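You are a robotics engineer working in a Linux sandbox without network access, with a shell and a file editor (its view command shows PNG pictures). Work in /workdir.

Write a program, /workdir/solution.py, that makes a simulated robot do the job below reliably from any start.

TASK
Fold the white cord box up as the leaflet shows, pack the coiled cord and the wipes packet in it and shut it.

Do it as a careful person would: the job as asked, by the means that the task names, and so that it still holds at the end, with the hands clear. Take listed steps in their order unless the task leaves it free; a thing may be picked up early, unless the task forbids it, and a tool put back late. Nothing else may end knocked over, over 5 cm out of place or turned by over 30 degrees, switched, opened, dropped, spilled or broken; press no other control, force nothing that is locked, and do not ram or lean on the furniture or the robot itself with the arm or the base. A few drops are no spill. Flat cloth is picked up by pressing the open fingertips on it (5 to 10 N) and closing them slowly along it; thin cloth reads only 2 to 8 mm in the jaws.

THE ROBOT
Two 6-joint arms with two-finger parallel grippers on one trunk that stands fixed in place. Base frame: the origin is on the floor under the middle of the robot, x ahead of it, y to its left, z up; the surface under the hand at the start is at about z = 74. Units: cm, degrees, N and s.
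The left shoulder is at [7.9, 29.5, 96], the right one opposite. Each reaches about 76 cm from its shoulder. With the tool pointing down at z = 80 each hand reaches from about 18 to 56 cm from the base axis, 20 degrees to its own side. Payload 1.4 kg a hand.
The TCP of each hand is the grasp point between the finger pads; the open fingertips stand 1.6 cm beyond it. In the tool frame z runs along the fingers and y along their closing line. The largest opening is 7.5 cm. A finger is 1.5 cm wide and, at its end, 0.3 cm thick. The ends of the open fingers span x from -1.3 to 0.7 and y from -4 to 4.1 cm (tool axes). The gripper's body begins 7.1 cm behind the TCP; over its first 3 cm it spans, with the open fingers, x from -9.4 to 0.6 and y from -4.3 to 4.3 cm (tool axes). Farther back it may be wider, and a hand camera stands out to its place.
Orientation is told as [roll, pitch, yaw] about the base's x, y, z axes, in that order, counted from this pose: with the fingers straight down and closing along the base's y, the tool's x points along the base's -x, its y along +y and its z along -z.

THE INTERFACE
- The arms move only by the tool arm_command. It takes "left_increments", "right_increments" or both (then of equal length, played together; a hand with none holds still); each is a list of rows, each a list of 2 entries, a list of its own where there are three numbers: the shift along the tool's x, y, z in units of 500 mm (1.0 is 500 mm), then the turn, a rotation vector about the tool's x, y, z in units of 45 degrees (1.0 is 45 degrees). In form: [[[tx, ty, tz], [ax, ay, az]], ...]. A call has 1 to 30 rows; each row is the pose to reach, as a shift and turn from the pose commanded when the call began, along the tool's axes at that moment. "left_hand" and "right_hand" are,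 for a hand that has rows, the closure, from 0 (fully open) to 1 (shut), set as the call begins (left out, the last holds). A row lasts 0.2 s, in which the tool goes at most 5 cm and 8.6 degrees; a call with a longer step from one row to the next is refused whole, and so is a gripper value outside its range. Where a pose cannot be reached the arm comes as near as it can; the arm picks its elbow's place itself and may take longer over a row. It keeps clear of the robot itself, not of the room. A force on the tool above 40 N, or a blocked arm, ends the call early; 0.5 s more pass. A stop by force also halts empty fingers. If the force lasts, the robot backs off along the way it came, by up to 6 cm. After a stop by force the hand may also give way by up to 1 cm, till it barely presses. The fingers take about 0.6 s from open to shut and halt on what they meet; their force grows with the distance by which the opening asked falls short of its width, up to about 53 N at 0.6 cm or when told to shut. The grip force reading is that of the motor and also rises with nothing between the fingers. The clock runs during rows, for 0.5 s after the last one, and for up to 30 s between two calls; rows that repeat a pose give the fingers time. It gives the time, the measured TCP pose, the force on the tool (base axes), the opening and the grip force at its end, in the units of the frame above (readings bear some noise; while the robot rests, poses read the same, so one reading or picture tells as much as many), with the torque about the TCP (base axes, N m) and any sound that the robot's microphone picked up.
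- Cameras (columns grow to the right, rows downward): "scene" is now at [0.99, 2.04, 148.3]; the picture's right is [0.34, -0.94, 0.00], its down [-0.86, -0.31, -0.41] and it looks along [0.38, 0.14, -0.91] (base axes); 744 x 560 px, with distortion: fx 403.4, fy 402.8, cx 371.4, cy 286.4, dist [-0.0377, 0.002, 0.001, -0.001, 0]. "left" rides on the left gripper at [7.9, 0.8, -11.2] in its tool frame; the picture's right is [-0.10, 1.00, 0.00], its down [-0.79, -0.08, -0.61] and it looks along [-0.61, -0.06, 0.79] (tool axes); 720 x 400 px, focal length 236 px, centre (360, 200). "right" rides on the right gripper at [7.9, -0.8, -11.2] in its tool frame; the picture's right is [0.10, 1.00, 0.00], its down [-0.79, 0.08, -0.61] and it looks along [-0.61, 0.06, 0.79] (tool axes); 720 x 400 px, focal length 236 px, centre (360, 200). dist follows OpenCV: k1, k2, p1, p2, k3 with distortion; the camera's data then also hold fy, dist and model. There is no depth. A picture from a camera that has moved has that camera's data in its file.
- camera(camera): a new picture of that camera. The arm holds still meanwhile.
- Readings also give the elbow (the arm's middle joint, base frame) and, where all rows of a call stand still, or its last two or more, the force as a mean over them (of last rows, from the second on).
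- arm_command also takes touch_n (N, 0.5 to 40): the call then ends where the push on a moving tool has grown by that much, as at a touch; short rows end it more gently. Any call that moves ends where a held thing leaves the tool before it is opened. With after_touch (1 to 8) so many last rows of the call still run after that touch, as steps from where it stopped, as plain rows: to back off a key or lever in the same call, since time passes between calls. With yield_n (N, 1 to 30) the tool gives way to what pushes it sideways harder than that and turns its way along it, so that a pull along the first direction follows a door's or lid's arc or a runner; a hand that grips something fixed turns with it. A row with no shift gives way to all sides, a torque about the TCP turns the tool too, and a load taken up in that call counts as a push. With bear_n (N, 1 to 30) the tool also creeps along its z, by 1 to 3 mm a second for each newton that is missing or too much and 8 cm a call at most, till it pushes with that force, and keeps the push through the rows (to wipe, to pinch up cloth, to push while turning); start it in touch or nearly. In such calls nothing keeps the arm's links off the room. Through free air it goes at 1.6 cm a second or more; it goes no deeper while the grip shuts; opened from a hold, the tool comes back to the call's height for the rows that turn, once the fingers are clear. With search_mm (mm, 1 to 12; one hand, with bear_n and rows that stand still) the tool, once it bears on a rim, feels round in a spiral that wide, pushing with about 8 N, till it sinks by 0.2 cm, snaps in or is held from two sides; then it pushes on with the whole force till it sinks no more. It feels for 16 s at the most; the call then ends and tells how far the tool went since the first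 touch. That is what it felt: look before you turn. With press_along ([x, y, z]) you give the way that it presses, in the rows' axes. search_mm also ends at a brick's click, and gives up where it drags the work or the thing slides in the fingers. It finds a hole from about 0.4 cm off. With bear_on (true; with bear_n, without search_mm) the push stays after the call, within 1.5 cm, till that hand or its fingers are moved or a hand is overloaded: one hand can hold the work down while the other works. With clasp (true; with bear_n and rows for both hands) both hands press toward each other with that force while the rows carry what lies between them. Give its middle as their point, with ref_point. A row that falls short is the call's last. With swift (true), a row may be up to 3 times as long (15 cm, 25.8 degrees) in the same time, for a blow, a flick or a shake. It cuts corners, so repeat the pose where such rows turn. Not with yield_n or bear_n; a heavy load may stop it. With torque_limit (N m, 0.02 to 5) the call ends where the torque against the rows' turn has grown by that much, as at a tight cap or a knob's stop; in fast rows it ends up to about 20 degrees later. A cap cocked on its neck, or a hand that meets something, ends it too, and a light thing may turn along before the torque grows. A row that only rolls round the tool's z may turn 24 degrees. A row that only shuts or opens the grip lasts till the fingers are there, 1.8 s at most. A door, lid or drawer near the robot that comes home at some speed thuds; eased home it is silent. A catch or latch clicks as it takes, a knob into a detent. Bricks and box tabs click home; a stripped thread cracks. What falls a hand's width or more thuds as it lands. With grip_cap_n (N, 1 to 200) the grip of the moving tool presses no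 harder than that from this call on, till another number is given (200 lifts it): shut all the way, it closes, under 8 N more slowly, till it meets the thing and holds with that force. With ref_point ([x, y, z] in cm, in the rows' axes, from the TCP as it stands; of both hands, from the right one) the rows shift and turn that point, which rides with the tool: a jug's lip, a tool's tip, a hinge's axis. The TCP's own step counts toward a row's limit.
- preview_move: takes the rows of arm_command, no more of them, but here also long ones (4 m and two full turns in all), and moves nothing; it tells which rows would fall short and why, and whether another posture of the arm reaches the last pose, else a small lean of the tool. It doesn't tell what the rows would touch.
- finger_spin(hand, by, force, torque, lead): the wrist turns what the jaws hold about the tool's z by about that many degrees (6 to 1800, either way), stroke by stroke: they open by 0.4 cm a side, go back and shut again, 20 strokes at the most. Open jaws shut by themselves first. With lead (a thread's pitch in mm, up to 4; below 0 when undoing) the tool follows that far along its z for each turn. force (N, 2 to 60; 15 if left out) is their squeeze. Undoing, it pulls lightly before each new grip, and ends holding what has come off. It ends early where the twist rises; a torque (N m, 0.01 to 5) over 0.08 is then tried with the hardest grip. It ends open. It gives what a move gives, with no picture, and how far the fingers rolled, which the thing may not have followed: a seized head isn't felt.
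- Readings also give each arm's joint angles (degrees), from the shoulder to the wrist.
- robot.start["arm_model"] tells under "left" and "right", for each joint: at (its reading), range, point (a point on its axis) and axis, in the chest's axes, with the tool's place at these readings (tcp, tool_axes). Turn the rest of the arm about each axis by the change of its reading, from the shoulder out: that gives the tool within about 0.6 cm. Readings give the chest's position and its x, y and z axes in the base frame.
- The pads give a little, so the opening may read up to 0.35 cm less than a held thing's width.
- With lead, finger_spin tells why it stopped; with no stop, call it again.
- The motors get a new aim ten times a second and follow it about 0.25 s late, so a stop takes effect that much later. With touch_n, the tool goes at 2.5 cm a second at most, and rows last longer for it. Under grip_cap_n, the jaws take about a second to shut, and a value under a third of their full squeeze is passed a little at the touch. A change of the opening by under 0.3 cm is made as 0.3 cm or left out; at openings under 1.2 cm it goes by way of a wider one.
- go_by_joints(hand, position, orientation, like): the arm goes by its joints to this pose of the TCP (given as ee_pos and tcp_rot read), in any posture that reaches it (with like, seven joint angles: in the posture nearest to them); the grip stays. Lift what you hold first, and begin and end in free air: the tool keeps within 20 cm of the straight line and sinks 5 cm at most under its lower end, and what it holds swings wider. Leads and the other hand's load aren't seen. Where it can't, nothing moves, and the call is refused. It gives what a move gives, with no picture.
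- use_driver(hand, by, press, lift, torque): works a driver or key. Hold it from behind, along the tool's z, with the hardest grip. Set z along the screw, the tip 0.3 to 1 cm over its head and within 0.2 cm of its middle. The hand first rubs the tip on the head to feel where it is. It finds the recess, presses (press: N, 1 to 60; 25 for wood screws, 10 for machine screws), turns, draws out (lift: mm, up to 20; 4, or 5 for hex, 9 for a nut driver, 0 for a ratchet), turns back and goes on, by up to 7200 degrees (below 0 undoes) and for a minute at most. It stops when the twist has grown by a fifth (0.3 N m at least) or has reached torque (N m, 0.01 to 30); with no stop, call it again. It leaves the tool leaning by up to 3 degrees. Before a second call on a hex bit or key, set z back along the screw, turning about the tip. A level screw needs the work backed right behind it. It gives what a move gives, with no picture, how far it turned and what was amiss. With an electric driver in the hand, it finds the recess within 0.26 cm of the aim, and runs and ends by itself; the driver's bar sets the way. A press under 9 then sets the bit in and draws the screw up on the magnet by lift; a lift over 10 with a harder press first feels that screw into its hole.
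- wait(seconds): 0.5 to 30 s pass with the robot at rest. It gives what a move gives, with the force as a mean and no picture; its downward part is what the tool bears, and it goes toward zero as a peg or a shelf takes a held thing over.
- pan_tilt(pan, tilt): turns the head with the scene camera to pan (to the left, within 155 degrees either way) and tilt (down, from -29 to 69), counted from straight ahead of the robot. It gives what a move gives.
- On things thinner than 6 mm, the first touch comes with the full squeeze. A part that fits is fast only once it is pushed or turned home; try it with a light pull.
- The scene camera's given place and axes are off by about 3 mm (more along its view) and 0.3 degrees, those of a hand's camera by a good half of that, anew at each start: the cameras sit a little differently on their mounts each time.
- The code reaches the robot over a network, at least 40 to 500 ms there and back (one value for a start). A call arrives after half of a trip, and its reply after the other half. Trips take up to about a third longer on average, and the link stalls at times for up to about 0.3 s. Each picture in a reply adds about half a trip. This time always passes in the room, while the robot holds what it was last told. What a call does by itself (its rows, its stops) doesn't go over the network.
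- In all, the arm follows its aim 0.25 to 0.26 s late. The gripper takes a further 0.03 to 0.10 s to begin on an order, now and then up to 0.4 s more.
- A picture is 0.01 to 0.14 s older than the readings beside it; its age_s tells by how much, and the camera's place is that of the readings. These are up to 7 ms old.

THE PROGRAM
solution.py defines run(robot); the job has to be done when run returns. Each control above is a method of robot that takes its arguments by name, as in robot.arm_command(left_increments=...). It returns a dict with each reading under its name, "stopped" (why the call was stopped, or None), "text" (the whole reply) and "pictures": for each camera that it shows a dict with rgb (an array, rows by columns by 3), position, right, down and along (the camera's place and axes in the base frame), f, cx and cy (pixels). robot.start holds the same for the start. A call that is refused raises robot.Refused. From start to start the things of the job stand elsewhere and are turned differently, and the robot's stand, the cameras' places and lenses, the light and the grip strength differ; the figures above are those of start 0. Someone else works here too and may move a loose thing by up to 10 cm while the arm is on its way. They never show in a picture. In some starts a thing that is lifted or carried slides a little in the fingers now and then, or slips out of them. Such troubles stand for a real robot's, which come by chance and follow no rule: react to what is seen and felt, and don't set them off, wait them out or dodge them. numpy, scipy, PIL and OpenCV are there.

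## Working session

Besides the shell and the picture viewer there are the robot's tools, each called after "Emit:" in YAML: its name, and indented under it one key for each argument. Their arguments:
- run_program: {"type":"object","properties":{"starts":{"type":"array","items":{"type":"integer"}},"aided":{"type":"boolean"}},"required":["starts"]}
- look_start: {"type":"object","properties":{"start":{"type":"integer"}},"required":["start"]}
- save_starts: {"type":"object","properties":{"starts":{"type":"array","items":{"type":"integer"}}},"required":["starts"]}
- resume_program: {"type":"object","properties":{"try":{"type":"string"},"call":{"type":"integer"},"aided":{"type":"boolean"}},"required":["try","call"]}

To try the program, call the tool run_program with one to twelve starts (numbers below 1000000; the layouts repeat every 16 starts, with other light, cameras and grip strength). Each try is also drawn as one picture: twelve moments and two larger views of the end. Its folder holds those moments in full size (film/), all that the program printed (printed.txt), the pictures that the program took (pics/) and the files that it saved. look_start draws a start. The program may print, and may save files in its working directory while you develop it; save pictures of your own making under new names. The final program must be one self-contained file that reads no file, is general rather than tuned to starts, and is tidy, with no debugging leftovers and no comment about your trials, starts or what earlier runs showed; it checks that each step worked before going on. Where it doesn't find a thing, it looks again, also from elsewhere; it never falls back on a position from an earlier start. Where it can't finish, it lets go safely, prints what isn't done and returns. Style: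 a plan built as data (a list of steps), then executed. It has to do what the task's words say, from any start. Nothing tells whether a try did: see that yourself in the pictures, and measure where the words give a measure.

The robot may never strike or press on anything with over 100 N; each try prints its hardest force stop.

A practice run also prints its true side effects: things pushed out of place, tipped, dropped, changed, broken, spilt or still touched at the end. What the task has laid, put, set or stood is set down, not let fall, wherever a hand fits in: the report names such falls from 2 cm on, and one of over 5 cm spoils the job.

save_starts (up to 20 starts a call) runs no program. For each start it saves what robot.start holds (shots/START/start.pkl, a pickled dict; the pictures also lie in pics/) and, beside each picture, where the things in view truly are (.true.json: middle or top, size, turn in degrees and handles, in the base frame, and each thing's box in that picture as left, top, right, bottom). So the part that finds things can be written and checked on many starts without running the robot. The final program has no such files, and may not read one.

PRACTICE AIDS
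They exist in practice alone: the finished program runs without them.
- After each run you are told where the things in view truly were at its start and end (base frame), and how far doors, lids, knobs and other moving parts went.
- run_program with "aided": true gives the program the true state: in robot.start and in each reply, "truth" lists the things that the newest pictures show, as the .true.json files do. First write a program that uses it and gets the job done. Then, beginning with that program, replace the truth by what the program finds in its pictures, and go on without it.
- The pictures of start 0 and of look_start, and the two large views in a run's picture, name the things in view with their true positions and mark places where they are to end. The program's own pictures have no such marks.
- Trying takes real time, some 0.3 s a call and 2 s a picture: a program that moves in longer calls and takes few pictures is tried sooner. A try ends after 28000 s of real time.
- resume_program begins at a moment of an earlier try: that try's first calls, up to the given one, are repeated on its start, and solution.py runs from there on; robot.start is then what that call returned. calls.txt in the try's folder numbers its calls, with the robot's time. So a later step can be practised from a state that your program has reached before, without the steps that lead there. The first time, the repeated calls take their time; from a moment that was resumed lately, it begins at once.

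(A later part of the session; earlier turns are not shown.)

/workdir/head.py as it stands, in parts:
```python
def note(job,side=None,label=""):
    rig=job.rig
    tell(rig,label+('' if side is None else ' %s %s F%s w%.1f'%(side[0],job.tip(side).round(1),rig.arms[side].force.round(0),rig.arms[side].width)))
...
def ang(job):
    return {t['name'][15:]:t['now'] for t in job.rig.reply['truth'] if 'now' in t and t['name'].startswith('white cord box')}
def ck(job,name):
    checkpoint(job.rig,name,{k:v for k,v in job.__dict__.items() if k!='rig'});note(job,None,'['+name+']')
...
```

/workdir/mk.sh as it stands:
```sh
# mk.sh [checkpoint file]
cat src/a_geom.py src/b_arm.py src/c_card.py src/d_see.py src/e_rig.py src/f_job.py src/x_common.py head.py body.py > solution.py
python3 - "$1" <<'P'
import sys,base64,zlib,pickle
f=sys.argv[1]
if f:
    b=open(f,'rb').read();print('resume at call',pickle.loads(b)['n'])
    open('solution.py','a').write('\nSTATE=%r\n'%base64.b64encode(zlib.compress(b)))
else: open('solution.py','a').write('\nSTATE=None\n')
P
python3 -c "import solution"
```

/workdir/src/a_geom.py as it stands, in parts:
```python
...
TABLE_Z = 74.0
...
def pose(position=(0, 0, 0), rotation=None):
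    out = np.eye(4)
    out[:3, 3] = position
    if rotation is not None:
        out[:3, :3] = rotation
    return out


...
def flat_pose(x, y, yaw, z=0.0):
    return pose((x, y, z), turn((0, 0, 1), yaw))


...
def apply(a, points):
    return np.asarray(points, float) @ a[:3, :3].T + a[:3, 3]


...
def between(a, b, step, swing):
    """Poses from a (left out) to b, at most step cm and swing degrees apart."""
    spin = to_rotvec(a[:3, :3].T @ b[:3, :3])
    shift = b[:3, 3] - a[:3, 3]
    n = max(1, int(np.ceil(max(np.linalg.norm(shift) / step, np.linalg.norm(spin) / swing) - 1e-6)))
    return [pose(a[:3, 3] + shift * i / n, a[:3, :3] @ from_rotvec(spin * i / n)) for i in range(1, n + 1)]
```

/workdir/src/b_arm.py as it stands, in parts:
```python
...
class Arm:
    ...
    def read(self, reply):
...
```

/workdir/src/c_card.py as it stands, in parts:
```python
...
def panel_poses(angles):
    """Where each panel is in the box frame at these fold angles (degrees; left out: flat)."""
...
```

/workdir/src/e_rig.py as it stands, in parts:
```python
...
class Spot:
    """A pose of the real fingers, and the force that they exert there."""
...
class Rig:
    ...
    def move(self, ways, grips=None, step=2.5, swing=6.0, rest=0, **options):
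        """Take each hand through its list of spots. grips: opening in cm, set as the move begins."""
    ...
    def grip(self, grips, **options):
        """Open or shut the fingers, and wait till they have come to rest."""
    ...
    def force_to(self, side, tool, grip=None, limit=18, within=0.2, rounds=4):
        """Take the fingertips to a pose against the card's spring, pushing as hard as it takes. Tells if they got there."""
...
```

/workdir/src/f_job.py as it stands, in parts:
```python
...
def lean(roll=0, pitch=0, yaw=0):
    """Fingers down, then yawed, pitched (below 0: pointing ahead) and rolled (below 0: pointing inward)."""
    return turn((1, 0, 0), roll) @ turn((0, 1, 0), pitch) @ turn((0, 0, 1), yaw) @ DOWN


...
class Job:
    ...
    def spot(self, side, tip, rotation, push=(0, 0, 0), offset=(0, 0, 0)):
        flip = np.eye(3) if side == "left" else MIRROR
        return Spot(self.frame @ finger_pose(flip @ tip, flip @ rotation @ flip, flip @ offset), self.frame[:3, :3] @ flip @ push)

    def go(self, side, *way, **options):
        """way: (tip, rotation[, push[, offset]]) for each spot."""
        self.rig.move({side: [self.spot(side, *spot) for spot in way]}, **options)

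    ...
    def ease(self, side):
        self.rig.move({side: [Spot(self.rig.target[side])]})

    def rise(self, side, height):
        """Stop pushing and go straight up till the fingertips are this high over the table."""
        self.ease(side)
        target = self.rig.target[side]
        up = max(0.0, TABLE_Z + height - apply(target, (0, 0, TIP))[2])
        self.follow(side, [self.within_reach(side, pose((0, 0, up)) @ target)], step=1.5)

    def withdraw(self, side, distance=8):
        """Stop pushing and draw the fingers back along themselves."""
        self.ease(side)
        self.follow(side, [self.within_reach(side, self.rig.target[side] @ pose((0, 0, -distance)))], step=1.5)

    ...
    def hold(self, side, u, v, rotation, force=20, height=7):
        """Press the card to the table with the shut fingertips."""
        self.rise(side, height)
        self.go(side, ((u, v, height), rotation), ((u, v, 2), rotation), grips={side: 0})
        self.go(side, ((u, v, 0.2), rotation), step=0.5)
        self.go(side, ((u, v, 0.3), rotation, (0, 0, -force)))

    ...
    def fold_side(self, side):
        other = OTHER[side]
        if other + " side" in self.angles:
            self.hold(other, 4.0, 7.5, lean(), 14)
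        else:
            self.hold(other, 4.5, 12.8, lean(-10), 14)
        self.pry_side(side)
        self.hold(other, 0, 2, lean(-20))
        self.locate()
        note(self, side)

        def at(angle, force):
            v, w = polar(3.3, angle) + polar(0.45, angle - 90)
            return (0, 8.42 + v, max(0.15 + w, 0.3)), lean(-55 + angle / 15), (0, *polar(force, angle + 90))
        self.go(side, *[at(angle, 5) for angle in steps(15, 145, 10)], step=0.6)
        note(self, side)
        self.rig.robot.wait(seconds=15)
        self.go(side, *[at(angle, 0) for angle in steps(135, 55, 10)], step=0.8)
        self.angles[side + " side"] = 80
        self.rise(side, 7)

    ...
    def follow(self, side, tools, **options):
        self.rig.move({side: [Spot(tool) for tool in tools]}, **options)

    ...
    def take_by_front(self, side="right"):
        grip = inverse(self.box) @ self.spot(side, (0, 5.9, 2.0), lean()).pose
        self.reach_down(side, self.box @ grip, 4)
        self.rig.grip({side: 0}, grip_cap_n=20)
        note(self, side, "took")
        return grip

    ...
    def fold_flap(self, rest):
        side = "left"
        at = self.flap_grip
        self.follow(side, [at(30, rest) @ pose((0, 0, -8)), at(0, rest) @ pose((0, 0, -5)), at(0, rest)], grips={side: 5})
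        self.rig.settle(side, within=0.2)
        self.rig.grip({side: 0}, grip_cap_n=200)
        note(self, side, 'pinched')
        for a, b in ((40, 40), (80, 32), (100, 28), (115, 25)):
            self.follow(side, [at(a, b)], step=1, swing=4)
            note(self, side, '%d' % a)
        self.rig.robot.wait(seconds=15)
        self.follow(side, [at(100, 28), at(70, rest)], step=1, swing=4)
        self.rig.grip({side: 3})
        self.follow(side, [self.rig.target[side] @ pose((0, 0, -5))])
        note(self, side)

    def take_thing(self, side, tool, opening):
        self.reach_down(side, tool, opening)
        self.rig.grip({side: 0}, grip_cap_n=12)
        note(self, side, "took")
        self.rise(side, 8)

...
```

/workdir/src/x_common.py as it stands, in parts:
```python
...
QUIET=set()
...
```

Emit:
resume_program:
  try: "049_start4"
  call: 409
  aided: true

```text
start 4: the program ran to its end; ended at 950 s after 37 calls; force stops 0; side effects: cord box is still touched; cord box flap is still touched; cord box roll is still touched; picture: runs/050_start4/film.png
truly, at the start (base frame, cm): white cord box middle [37.6, 4.7, 74.1], turned -91.0 degrees; coiled cord middle [48.0, 26.0, 74.8], turned 103.0 degrees; white cord box inside top [37.8, 4.7, 74.3], turned -91.0 degrees; wipes packet middle [33.4, -21.0, 74.8], turned 142.0 degrees; white cord box right front ear middle [28.6, -6.0, 74.1], turned to -0.0 degrees (shut 90.0, open 0.0); white cord box right side middle [37.5, -6.1, 74.1], turned to -0.0 degrees (shut 90.0, open 0.0); white cord box right back ear middle [46.0, -6.1, 74.1], turned to 0.0 degrees (shut 90.0, open 0.0); white cord box front wall middle [29.0, 4.8, 74.1], turned to -0.0 degrees (shut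 90.0, open 0.0); white cord box left front ear middle [28.9, 15.5, 74.1], turned to -0.0 degrees (shut 90.0, open 0.0); white cord box wall top middle [26.3, 4.8, 74.1], turned to -0.0 degrees (shut 90.0, open 0.0); white cord box inner wall middle [23.6, 4.8, 74.1], turned to 0.0 degrees (shut 90.0, open 0.0); white cord box left side middle [37.7, 15.5, 74.1], turned to -0.0 degrees (shut 90.0, open 0.0); white cord box back wall middle [46.2, 4.6, 74.1], turned to -0.0 degrees (shut 90.0, open 0.0); white cord box right lid wing middle [54.5, -5.2, 74.1], turned to 0.0 degrees (shut 90.0, open 0.0); white cord box left back ear middle [46.3, 15.3, 74.1], turned to 0.0 degrees (shut 90.0, open 0.0); white cord box lid middle [54.3, 4.5, 74.1], turned to -0.0 degrees (shut 90.0, open 0.0)
truly, at the end (base frame, cm): white cord box middle [37.8, -7.0, 74.1], turned 1.0 degrees; coiled cord middle [47.7, 42.6, 74.8], turned 100.0 degrees; white cord box inside top [37.8, -6.8, 74.3], turned 1.0 degrees; wipes packet middle [51.4, -22.1, 74.8], turned 179.0 degrees; white cord box lid flap middle [37.4, 12.9, 82.4], turned to 100.5 degrees (shut 90.0, open 0.0); white cord box inner wall middle [37.9, -12.6, 76.5], turned to 84.1 degrees (shut 90.0, open 0.0); white cord box front wall middle [37.9, -13.3, 76.5], turned to 89.3 degrees (shut 90.0, open 0.0); white cord box wall top middle [37.9, -12.9, 78.8], turned to 95.0 degrees (shut 90.0, open 0.0); white cord box lid middle [37.5, 8.8, 78.4], turned to 0.7 degrees (shut 90.0, open 0.0); white cord box left front ear middle [32.4, -13.0, 76.5], turned to 89.6 degrees (shut 90.0, open 0.0); white cord box left side middle [29.4, -7.1, 76.5], turned to 89.8 degrees (shut 90.0, open 0.0); white cord box left back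 ear middle [31.9, -1.3, 76.5], turned to 91.8 degrees (shut 90.0, open 0.0); white cord box left lid wing middle [29.6, 8.2, 80.1], turned to 89.3 degrees (shut 90.0, open 0.0); white cord box right side middle [46.2, -6.8, 76.5], turned to 89.8 degrees (shut 90.0, open 0.0); white cord box back wall middle [37.7, 1.4, 75.1], turned to 23.9 degrees (shut 90.0, open 0.0); white cord box right back ear middle [43.5, -1.0, 76.5], turned to 91.0 degrees (shut 90.0, open 0.0)
truly, parts that move: white cord box right front ear turns from 90 (shut) to 0 (open) degrees: -0 at the start, -0 to -0 on the way, -0 at the end; white cord box right side turns from 90 (shut) to 0 (open) degrees: -0 at the start, -0 to 90.5 on the way, 89.8 at the end; white cord box right back ear turns from 90 (shut) to 0 (open) degrees: 0 at the start, 0 to 91.1 on the way, 91 at the end; white cord box front wall turns from 90 (shut) to 0 (open) degrees: -0 at the start, -0 to 90.3 on the way, 89.3 at the end; white cord box left front ear turns from 90 (shut) to 0 (open) degrees: -0 at the start, -0 to 90.4 on the way, 89.6 at the end; white cord box wall top turns from 90 (shut) to 0 (open) degrees: -0 at the start, -0 to 98.2 on the way, 95 at the end; white cord box inner wall turns from 90 (shut) to 0 (open) degrees: 0 at the start, 0 to 103.1 on the way, 84.1 at the end; white cord box left side turns from 90 (shut) to 0 (open) degrees: -0 at the start, -0 to 90.5 on the way, 89.8 at the end
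at l [-10.5  15.1   8.8] F[-1.  0.  2.] w6.0 | B45 P-3 | 38.0 -6.2 74.1 y90.4 t0
pinched 39 l [-10.2  14.3   9.6] F[-1.  3. -3.] w0.2 | B40 D4 Lw40 P-3 | 38.0 -6.2 74.1 y90.0 t0
last 153 l [-5.4 10.6 11.7] F[-10.   3.   0.] w0.2 | B62 D4 Lw150 P-15 | 38.0 -6.2 74.1 y89.6 t0
 l [-7.  16.6 14.7] F[-1. -1. -3.] w3.0 | B42 D-2 Lw89 P-5 | 37.9 -6.1 74.1 y91.0 t0
[lw] | B42 D-2 Lw89 P-5 | 37.9 -6.1 74.1 y91.0 t0
up l [-0.   4.7 14.9] F[-7.  4. -0.] w0.0 | B90 D5 Lw89 P-5 | 37.9 -6.4 74.4 y90.8 t2
 l [ 0.1  4.6 14.8] F[-4.  2.  1.] w0.0 | B90 D5 Lw89 P-5 | 37.9 -6.6 74.3 y90.6 t2
 l [ 0.2  4.5 14.8] F[-3.  1.  1.] w0.0 | B90 D5 Lw89 P-5 | 37.8 -6.8 74.2 y91.0 t1
 l [ 0.2  4.5 14.7] F[-2.  2.  1.] w0.0 | B90 D6 Lw89 P-5 | 37.8 -6.9 74.2 y91.0 t0
 l [ 0.2  4.5 14.7] F[-2.  2. -0.] w0.0 | B91 D6 Lw89 P-5 | 37.8 -6.9 74.2 y91.0 t0
back l [ 0.3 25.7 16.2] F[-1.  1. -2.] w0.0 | B47 Lw89 P-5 | 37.8 -6.9 74.1 y91.0 t0
 l [ 0.3 25.9 16.4] F[ 1.  2. -2.] w0.0 | B47 Lw89 P-5 | 37.8 -7.0 74.1 y91.0 t0
pinched l [-0.1 18.4 13.1] F[ 5. -2. -1.] w0.2 | B45 Lw89 | 37.8 -7.0 74.1 y91.0 t0
40 l [-0.  18.4 12.4] F[-6.  4.  1.] w0.2 | B38 D2 Lw89 P37 | 37.8 -7.0 74.1 y91.0 t0
80 l [-0.1 18.9 10. ] F[-6.  5.  0.] w0.2 | B28 Lw89 P80 | 37.8 -7.0 74.1 y91.0 t0
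100 l [ 0.  18.9  8.7] F[-6.  4.  1.] w0.2 | B24 Lw89 P100 | 37.8 -7.0 74.1 y91.0 t0
FAIL the left arm cannot reach [37.6 12.5 83.4]
 | B24 Lw89 P100 | 37.8 -7.0 74.1 y91.0 t0
```

```bash
cd /workdir && python3 - <<'P'
s=open('src/f_job.py').read()
s=s.replace("((40, 40), (80, 32), (100, 28), (115, 25))","((40, 40), (80, 32), (102, 26))").replace('''        self.rig.robot.wait(seconds=15)
        self.follow(side, [at(100, 28), at(70, rest)], step=1, swing=4)''','''        self.follow(side, [at(80, 32), at(58, rest)], step=1, swing=4)''')
a=s.index('    def take_thing')
s=s[:a]+'''    def squeeze_flap(self, rest):
        side = "left"

        def at(back, angle, opening, lift=0):
            """The leading fingertip on the flap, the fingers along the lid."""
            u, _, w = apply(panel_poses({"back wall": back, "lid flap": angle})["lid flap"], (25.6, 0, -0.1 - lift))
            return self.spot(side, (0, u, w), lean(min(back - 90, -20)), (0, 0, 0), (0, -opening / 2 - 0.1, 0)).pose
        self.follow(side, [at(rest, 58, 5.5, 4), at(rest, 58, 5.5, 0.5)], grips={side: 5.5})
        for back, angle, opening in ((55, 62, 5.5), (62, 68, 5.5), (66, 80, 5.5), (66, 95, 5.0), (66, 110, 4.0), (66, 125, 3.1), (66, 140, 2.5), (66, 155, 1.8), (66, 170, 0.9), (66, 180, 0)):
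            ok = self.rig.force_to(side, at(back, angle, opening), opening, limit=12, within=0.3)
            note(self, side, '%s %d %s' % ((back, angle), ok, self.rig.arms[side].push.round(0)))
        self.ease(side)
        self.follow(side, [at(rest, 180, 0)], step=1)
        self.rig.grip({side: 5})
        self.follow(side, [self.rig.target[side] @ pose((0, 0, -5))])
        note(self, side)

    def shut(self, rest):
        side = "left"

        def at(back, angle, lift=0, radius=8.5):
            u, _, w = apply(panel_poses({"back wall": back, "lid": angle})["lid"], (10.92 + radius, 0, -0.15 - lift))
            return self.spot(side, (0, u, w), lean(np.interp(back + angle, (50, 90, 180), (-70, -50, -10)))).pose
        self.go(side, ((0, 27, 14), lean(-50)), ((0, 25, 8), lean(-70)), grips={side: 0})
        self.follow(side, [at(rest, 0, 1), at(65, 3), at(80, 6), at(89, 10)], step=1)
        for angle in (20, 30, 40, 50, 60, 66, 72, 78, 84, 90, 92):
            ok = self.rig.force_to(side, at(90, angle), limit=10, within=0.3)
            note(self, side, '%s %d %s' % (angle, ok, self.rig.arms[side].push.round(0)))
            if angle == 30:
                self.withdraw("right", 14)
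                note(self, side, 'alone')
        ck(self, 'down')
        self.ease(side)
        for angle in (85, 75, 60):
            self.follow(side, [at(90, angle)], step=0.5)
            note(self, side, str(angle))
        self.rise(side, 20)
        note(self, side)

'''+s[a:]
open('src/f_job.py','w').write(s)
P
cat > body.py <<'E'
def exp(job):
    QUIET.update(['left back ear','right back ear','left front ear','right front ear'])
    self=job;side='left'
    QUIET.update(['left side','right side','front wall','wall top','inner wall'])
    self.withdraw('right');self.hold('right',-1.5,-0.8,lean(-28),height=8);self.locate()
    job.fold_flap(ang(job)['back wall']);ck(job,'flap')
    job.squeeze_flap(ang(job)['back wall']);ck(job,'sq')
    job.locate()
    job.shut(ang(job)['back wall'])
E
sh mk.sh runs/050_start4/ck_lw.pkl
```

```text
resume at call 421
```

Emit:
resume_program:
  try: "050_start4"
  call: 421
  aided: true

```text
start 4: the program ran to its end; ended at 849 s after 69 calls; force stops 0; side effects: cord box lid is still touched; cord box flap is still touched; picture: runs/051_start4/film.png
truly, at the start (base frame, cm): white cord box middle [37.6, 4.7, 74.1], turned -91.0 degrees; coiled cord middle [48.0, 26.0, 74.8], turned 103.0 degrees; white cord box inside top [37.8, 4.7, 74.3], turned -91.0 degrees; wipes packet middle [33.4, -21.0, 74.8], turned 142.0 degrees; white cord box right front ear middle [28.6, -6.0, 74.1], turned to -0.0 degrees (shut 90.0, open 0.0); white cord box right side middle [37.5, -6.1, 74.1], turned to -0.0 degrees (shut 90.0, open 0.0); white cord box right back ear middle [46.0, -6.1, 74.1], turned to 0.0 degrees (shut 90.0, open 0.0); white cord box front wall middle [29.0, 4.8, 74.1],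 turned to -0.0 degrees (shut 90.0, open 0.0); white cord box left front ear middle [28.9, 15.5, 74.1], turned to -0.0 degrees (shut 90.0, open 0.0); white cord box wall top middle [26.3, 4.8, 74.1], turned to -0.0 degrees (shut 90.0, open 0.0); white cord box inner wall middle [23.6, 4.8, 74.1], turned to 0.0 degrees (shut 90.0, open 0.0); white cord box left side middle [37.7, 15.5, 74.1], turned to -0.0 degrees (shut 90.0, open 0.0); white cord box back wall middle [46.2, 4.6, 74.1], turned to -0.0 degrees (shut 90.0, open 0.0); white cord box right lid wing middle [54.5, -5.2, 74.1], turned to 0.0 degrees (shut 90.0, open 0.0); white cord box left back ear middle [46.3, 15.3, 74.1], turned to 0.0 degrees (shut 90.0, open 0.0); white cord box lid middle [54.3, 4.5, 74.1], turned to -0.0 degrees (shut 90.0, open 0.0)
truly, at the end (base frame, cm): white cord box middle [37.6, -18.1, 76.2], turned -1.0 degrees; coiled cord middle [47.7, 42.6, 74.8], turned 100.0 degrees; white cord box inside top [37.6, -17.9, 76.3], turned -1.0 degrees; wipes packet middle [51.4, -22.1, 74.8], turned 179.0 degrees; white cord box lid middle [37.8, -8.4, 81.6], turned to 75.4 degrees (shut 90.0, open 0.0); white cord box lid flap middle [37.7, -10.9, 86.7], turned to 99.2 degrees (shut 90.0, open 0.0); white cord box back wall middle [37.8, -10.0, 75.0], turned to 40.3 degrees (shut 90.0, open 0.0); white cord box left back ear middle [31.9, -11.7, 76.5], turned to 91.8 degrees (shut 90.0, open 0.0); white cord box left lid wing middle [29.8, -10.0, 81.6], turned to 89.3 degrees (shut 90.0, open 0.0); white cord box right back ear middle [43.5, -11.9, 76.5], turned to 91.5 degrees (shut 90.0, open 0.0); white cord box right lid wing middle [45.8, -10.4, 81.6], turned to 86.1 degrees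 (shut 90.0, open 0.0); white cord box wall top middle [37.5, -22.1, 82.6], turned to 80.7 degrees (shut 90.0, open 0.0); white cord box inner wall middle [37.5, -22.5, 80.4], turned to 98.3 degrees (shut 90.0, open 0.0); white cord box front wall middle [37.5, -23.2, 80.5], turned to 89.5 degrees (shut 90.0, open 0.0); white cord box left side middle [29.2, -17.1, 78.4], turned to 88.7 degrees (shut 90.0, open 0.0); white cord box right side middle [46.1, -17.5, 78.4], turned to 88.7 degrees (shut 90.0, open 0.0)
truly, parts that move: white cord box right front ear turns from 90 (shut) to 0 (open) degrees: -0 at the start, -0 to 89.6 on the way, 89.6 at the end; white cord box right side turns from 90 (shut) to 0 (open) degrees: -0 at the start, -0 to 88.7 on the way, 88.7 at the end; white cord box right back ear turns from 90 (shut) to 0 (open) degrees: 0 at the start, 0 to 91.5 on the way, 91.5 at the end; white cord box front wall turns from 90 (shut) to 0 (open) degrees: -0 at the start, -0 to 89.5 on the way, 89.5 at the end; white cord box left front ear turns from 90 (shut) to 0 (open) degrees: -0 at the start, -0 to 89.6 on the way, 89.6 at the end; white cord box wall top turns from 90 (shut) to 0 (open) degrees: -0 at the start, -0 to 80.7 on the way, 80.7 at the end; white cord box inner wall turns from 90 (shut) to 0 (open) degrees: 0 at the start, 0 to 98.4 on the way, 98.3 at the end; white cord box left side turns from 90 (shut) to 0 (open) degrees: -0 at the start, -0 to 88.7 on the way, 88.7 at the end
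 w3.0 | B41 Rw87 P50 | 37.9 -6.1 74.1 y91.4 t0
[flap] | B41 Lw89 P50 | 37.9 -6.1 74.1 y91.4 t0
(55, 62) 1 [0. 0. 0.] l [ 0.  16.6 14.8] F[-1.  0. -3.] w5.5 | B56 Lw89 P50 | 37.9 -6.1 74.1 y91.4 t0
(62, 68) 1 [0. 0. 0.] l [ 0.1 14.5 15.8] F[-8.  3. -1.] w5.5 | B63 D3 Lw89 P53 | 37.9 -6.1 74.1 y91.4 t0
(66, 80) 1 [-0. -0. -1.] l [ 0.1 13.  15.9] F[-5.  4.  1.] w5.5 | B66 D4 Lw89 P64 | 37.9 -6.1 74.1 y91.4 t0
(66, 95) 1 [-0. -0. -1.] l [ 0.1 12.4 15.4] F[-0.  2.  5.] w5.0 | B65 D5 Lw89 P79 | 37.9 -6.1 74.1 y91.4 t0
(66, 110) 1 [-0. -0. -1.] l [ 0.  11.8 14.8] F[-2.  3.  5.] w4.0 | B63 D5 Lw89 P97 | 37.9 -6.1 74.1 y91.4 t0
(66, 125) 1 [-0. -2. -3.] l [ 0.  11.2 14. ] F[1. 3. 6.] w3.1 | B63 D6 Lw89 P117 | 37.9 -6.1 74.1 y91.4 t0
(66, 140) 1 [-0. -2. -3.] l [ 0.  11.1 13.4] F[1. 3. 6.] w2.5 | B61 D6 Lw89 Rw87 P130 | 37.9 -6.1 74.1 y91.4 t0
(66, 155) 0 [-0.  1.  4.] l [-0.  11.3 12.4] F[-1. -0.  1.] w1.7 | B62 D4 Lw89 Rw87 P154 | 37.9 -6.1 74.1 y91.4 t0
(66, 170) 1 [-0.  1.  4.] l [ 0.  11.4 12.3] F[ 1. -2.  2.] w0.8 | B64 D4 Lw89 Rw87 P170 | 37.8 -6.1 74.1 y91.4 t0
(66, 180) 1 [-0.  1.  4.] l [ 0.  11.4 12.3] F[ 2. -3.  1.] w0.6 | B64 D4 Lw89 Rw87 P172 | 37.9 -6.1 74.1 y91.3 t0
 l [ 1.  19.7 12.4] F[-0. -1. -3.] w5.0 | B36 Rw87 P98 | 37.8 -6.1 74.1 y91.4 t0
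[sq] | B36 Rw87 P98 | 37.8 -6.1 74.1 y91.4 t0
20 1 [0. 0. 0.] l [ 0.1  3.9 12.9] F[-7.  4.  1.] w0.0 | B91 D16 Lw89 Rw87 P98 | 37.8 -6.1 74.1 y91.3 t0
30 1 [ 0. -2. -1.] l [ 0.   2.4 12.3] F[-5.  6.  2.] w0.0 | B91 D27 Lw89 Rw87 P98 | 37.8 -6.1 74.1 y91.3 t0
alone l [-0.2  2.1 12.1] F[-6.  4.  0.] w0.0 | B56 D12 Lw89 Rw86 P91 | 37.4 -16.5 74.1 y89.4 t0
40 1 [-0.  1.  0.] l [-0.1  0.9 11.3] F[-5.  3.  1.] w0.0 | B58 D12 Lw89 Rw86 P91 | 37.5 -17.0 74.1 y89.4 t0
50 1 [-0.  1.  0.] l [-0.1  0.2 10.5] F[-8.  6. -0.] w0.0 | B60 D13 Lw89 Rw86 P91 | 37.5 -17.0 74.1 y89.4 t0
60 0 [ 0. -1.  1.] l [ 0.1 -1.   8.8] F[ 2.  1. -1.] w0.0 | B65 D14 Lw89 Rw86 P91 | 37.5 -17.1 74.2 y89.0 t0
66 1 [-0.  1. -0.] l [-0.1 -1.4  8.6] F[-6.  7.  0.] w0.0 | B66 D14 Lw89 Rw86 P91 | 37.4 -17.6 74.1 y89.6 t0
72 1 [ 1. -1. -1.] l [ 0.1 -1.8  7.7] F[-6.  7.  1.] w0.0 | B66 D14 Lw89 Rw86 P91 | 37.5 -18.1 74.2 y89.4 t0
78 0 [-1.  0. -6.] l [ 0.2 -1.8  7.2] F[-4.  7.  8.] w0.0 | B60 D23 Lw89 Rw86 P95 | 37.6 -18.4 74.1 y88.6 t0
FAIL a move was cut short: left hand out of reach, approached as far as the arm can: row 2 (row 2: the arm would meet the other arm; short by 0.7 cm and 1.0 degrees)
 | B40 D75 Lw89 Rw86 P99 | 37.6 -18.1 76.2 y88.8 t19
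```

```bash
cd /workdir && python3 - <<'P'
s=open('src/f_job.py').read()
a=s.index('        self.ease(side)\n        self.follow(side, [at(rest, 180, 0)]');b=s.index('    def take_thing')
s=s[:a]+'''
    def shut(self):
        side = "left"

        def at(back, angle, radius, roll, opening):
            """The rear finger's pad on the lid."""
            u, _, w = apply(panel_poses({"back wall": back, "lid": angle})["lid"], (10.92 + radius, 0, -0.05))
            return self.spot(side, (0, u, w), lean(roll), (0, 0, 0), (0, opening / 2, 0)).pose
        self.ease(side)
        self.withdraw("right", 12)
        self.go("right", ((0, 12, 9), lean(-55)), ((0, 8, 3.5), lean(-55)), ((0, 6.7, 3.5), lean(-55)), step=1.5)
        note(self, side, 'stop')
        for back, angle in ((75, 6), (85, 10), (90, 15), (90, 25)):
            self.rig.move({side: [Spot(at(back, angle, 8.6, back + angle - 90, 0.6), (0, 0, -2))]}, step=0.6)
            note(self, side, str((back, angle)))
        for state in ((32, 8.3, 22, 2.0), (38, 8.0, 16, 3.6), (44, 7.6, 10, 4.6), (52, 7.3, 5, 4.6), (60, 7, 0, 4.3), (67, 7, 3, 4.3), (74, 7, 8, 4.3), (78, 7, 4, 6), (84, 7, 0, 7), (91, 7, 0, 7)):
            ok = self.rig.force_to(side, at(90, *state), state[-1], limit=10, within=0.3)
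            note(self, side, '%s %d %s' % (state, ok, self.rig.arms[side].push.round(0)))
            if state[0] == 74:
                self.withdraw("right", 10)
        ck(self, 'down')
        self.ease(side)
        for angle in (85, 75, 60):
            self.follow(side, [at(90, angle, 7, 0, 7)], step=0.5)
            note(self, side, str(angle))

    def shift_box(self, goal):
        self.withdraw("right", 10)
        self.locate()
        grip = self.take_by_front()
        self.follow("right", [pose((0, 0, 0.3)) @ box @ grip for box in [self.box] + between(self.box, goal, 1.5, 4)], step=1.5)
        self.follow("right", [goal @ grip])
        self.rig.grip({"right": 3.5}, grip_cap_n=200)
        self.rise("right", 8)
        self.locate()

'''+s[b:]
open('src/f_job.py','w').write(s)
P
cat > body.py <<'E'
def exp(job):
    QUIET.update(['left back ear','right back ear','left front ear','right front ear'])
    self=job;side='left'
    QUIET.update(['left side','right side','front wall','wall top','inner wall'])
    self.go('left',((-3,30,20),lean(-10)))
    job.shift_box(flat_pose(33,3,90,TABLE_Z));ck(job,'moved')
    self.hold('right',-1.5,-0.8,lean(-28),height=8);self.locate()
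    job.squeeze_flap(ang(job)['back wall']);ck(job,'sq')
    job.shut()
E
sh mk.sh runs/051_start4/ck_flap.pkl
```

```text
resume at call 441
```

```bash
cd /workdir && ls && wc -l src/*.py head.py body.py && cat body.py && cat mk.sh
```

```text
ba.py
ba2.py
body.py
err.py
err2.py
fits.pkl
head.py
kin.py
lib0.py
lib1.py
mk.sh
mos.py
pics
reach.py
reach2.py
runs
shots
solution.py
src
start0
v
vis.py
   85 src/a_geom.py
  139 src/b_arm.py
   71 src/c_card.py
   91 src/d_see.py
  140 src/e_rig.py
  428 src/f_job.py
   66 src/x_common.py
   34 head.py
    9 body.py
 1063 total
def exp(job):
    QUIET.update(['left back ear','right back ear','left front ear','right front ear'])
    self=job;side='left'
    QUIET.update(['left side','right side','front wall','wall top','inner wall'])
    self.go('left',((-3,30,20),lean(-10)))
    job.shift_box(flat_pose(33,3,90,TABLE_Z));ck(job,'moved')
    self.hold('right',-1.5,-0.8,lean(-28),height=8);self.locate()
    job.squeeze_flap(ang(job)['back wall']);ck(job,'sq')
    job.shut()
# mk.sh [checkpoint file]
cat src/a_geom.py src/b_arm.py src/c_card.py src/d_see.py src/e_rig.py src/f_job.py src/x_common.py head.py body.py > solution.py
python3 - "$1" <<'P'
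import sys,base64,zlib,pickle
f=sys.argv[1]
if f:
    b=open(f,'rb').read();print('resume at call',pickle.loads(b)['n'])
    open('solution.py','a').write('\nSTATE=%r\n'%base64.b64encode(zlib.compress(b)))
else: open('solution.py','a').write('\nSTATE=None\n')
P
python3 -c "import solution"
```

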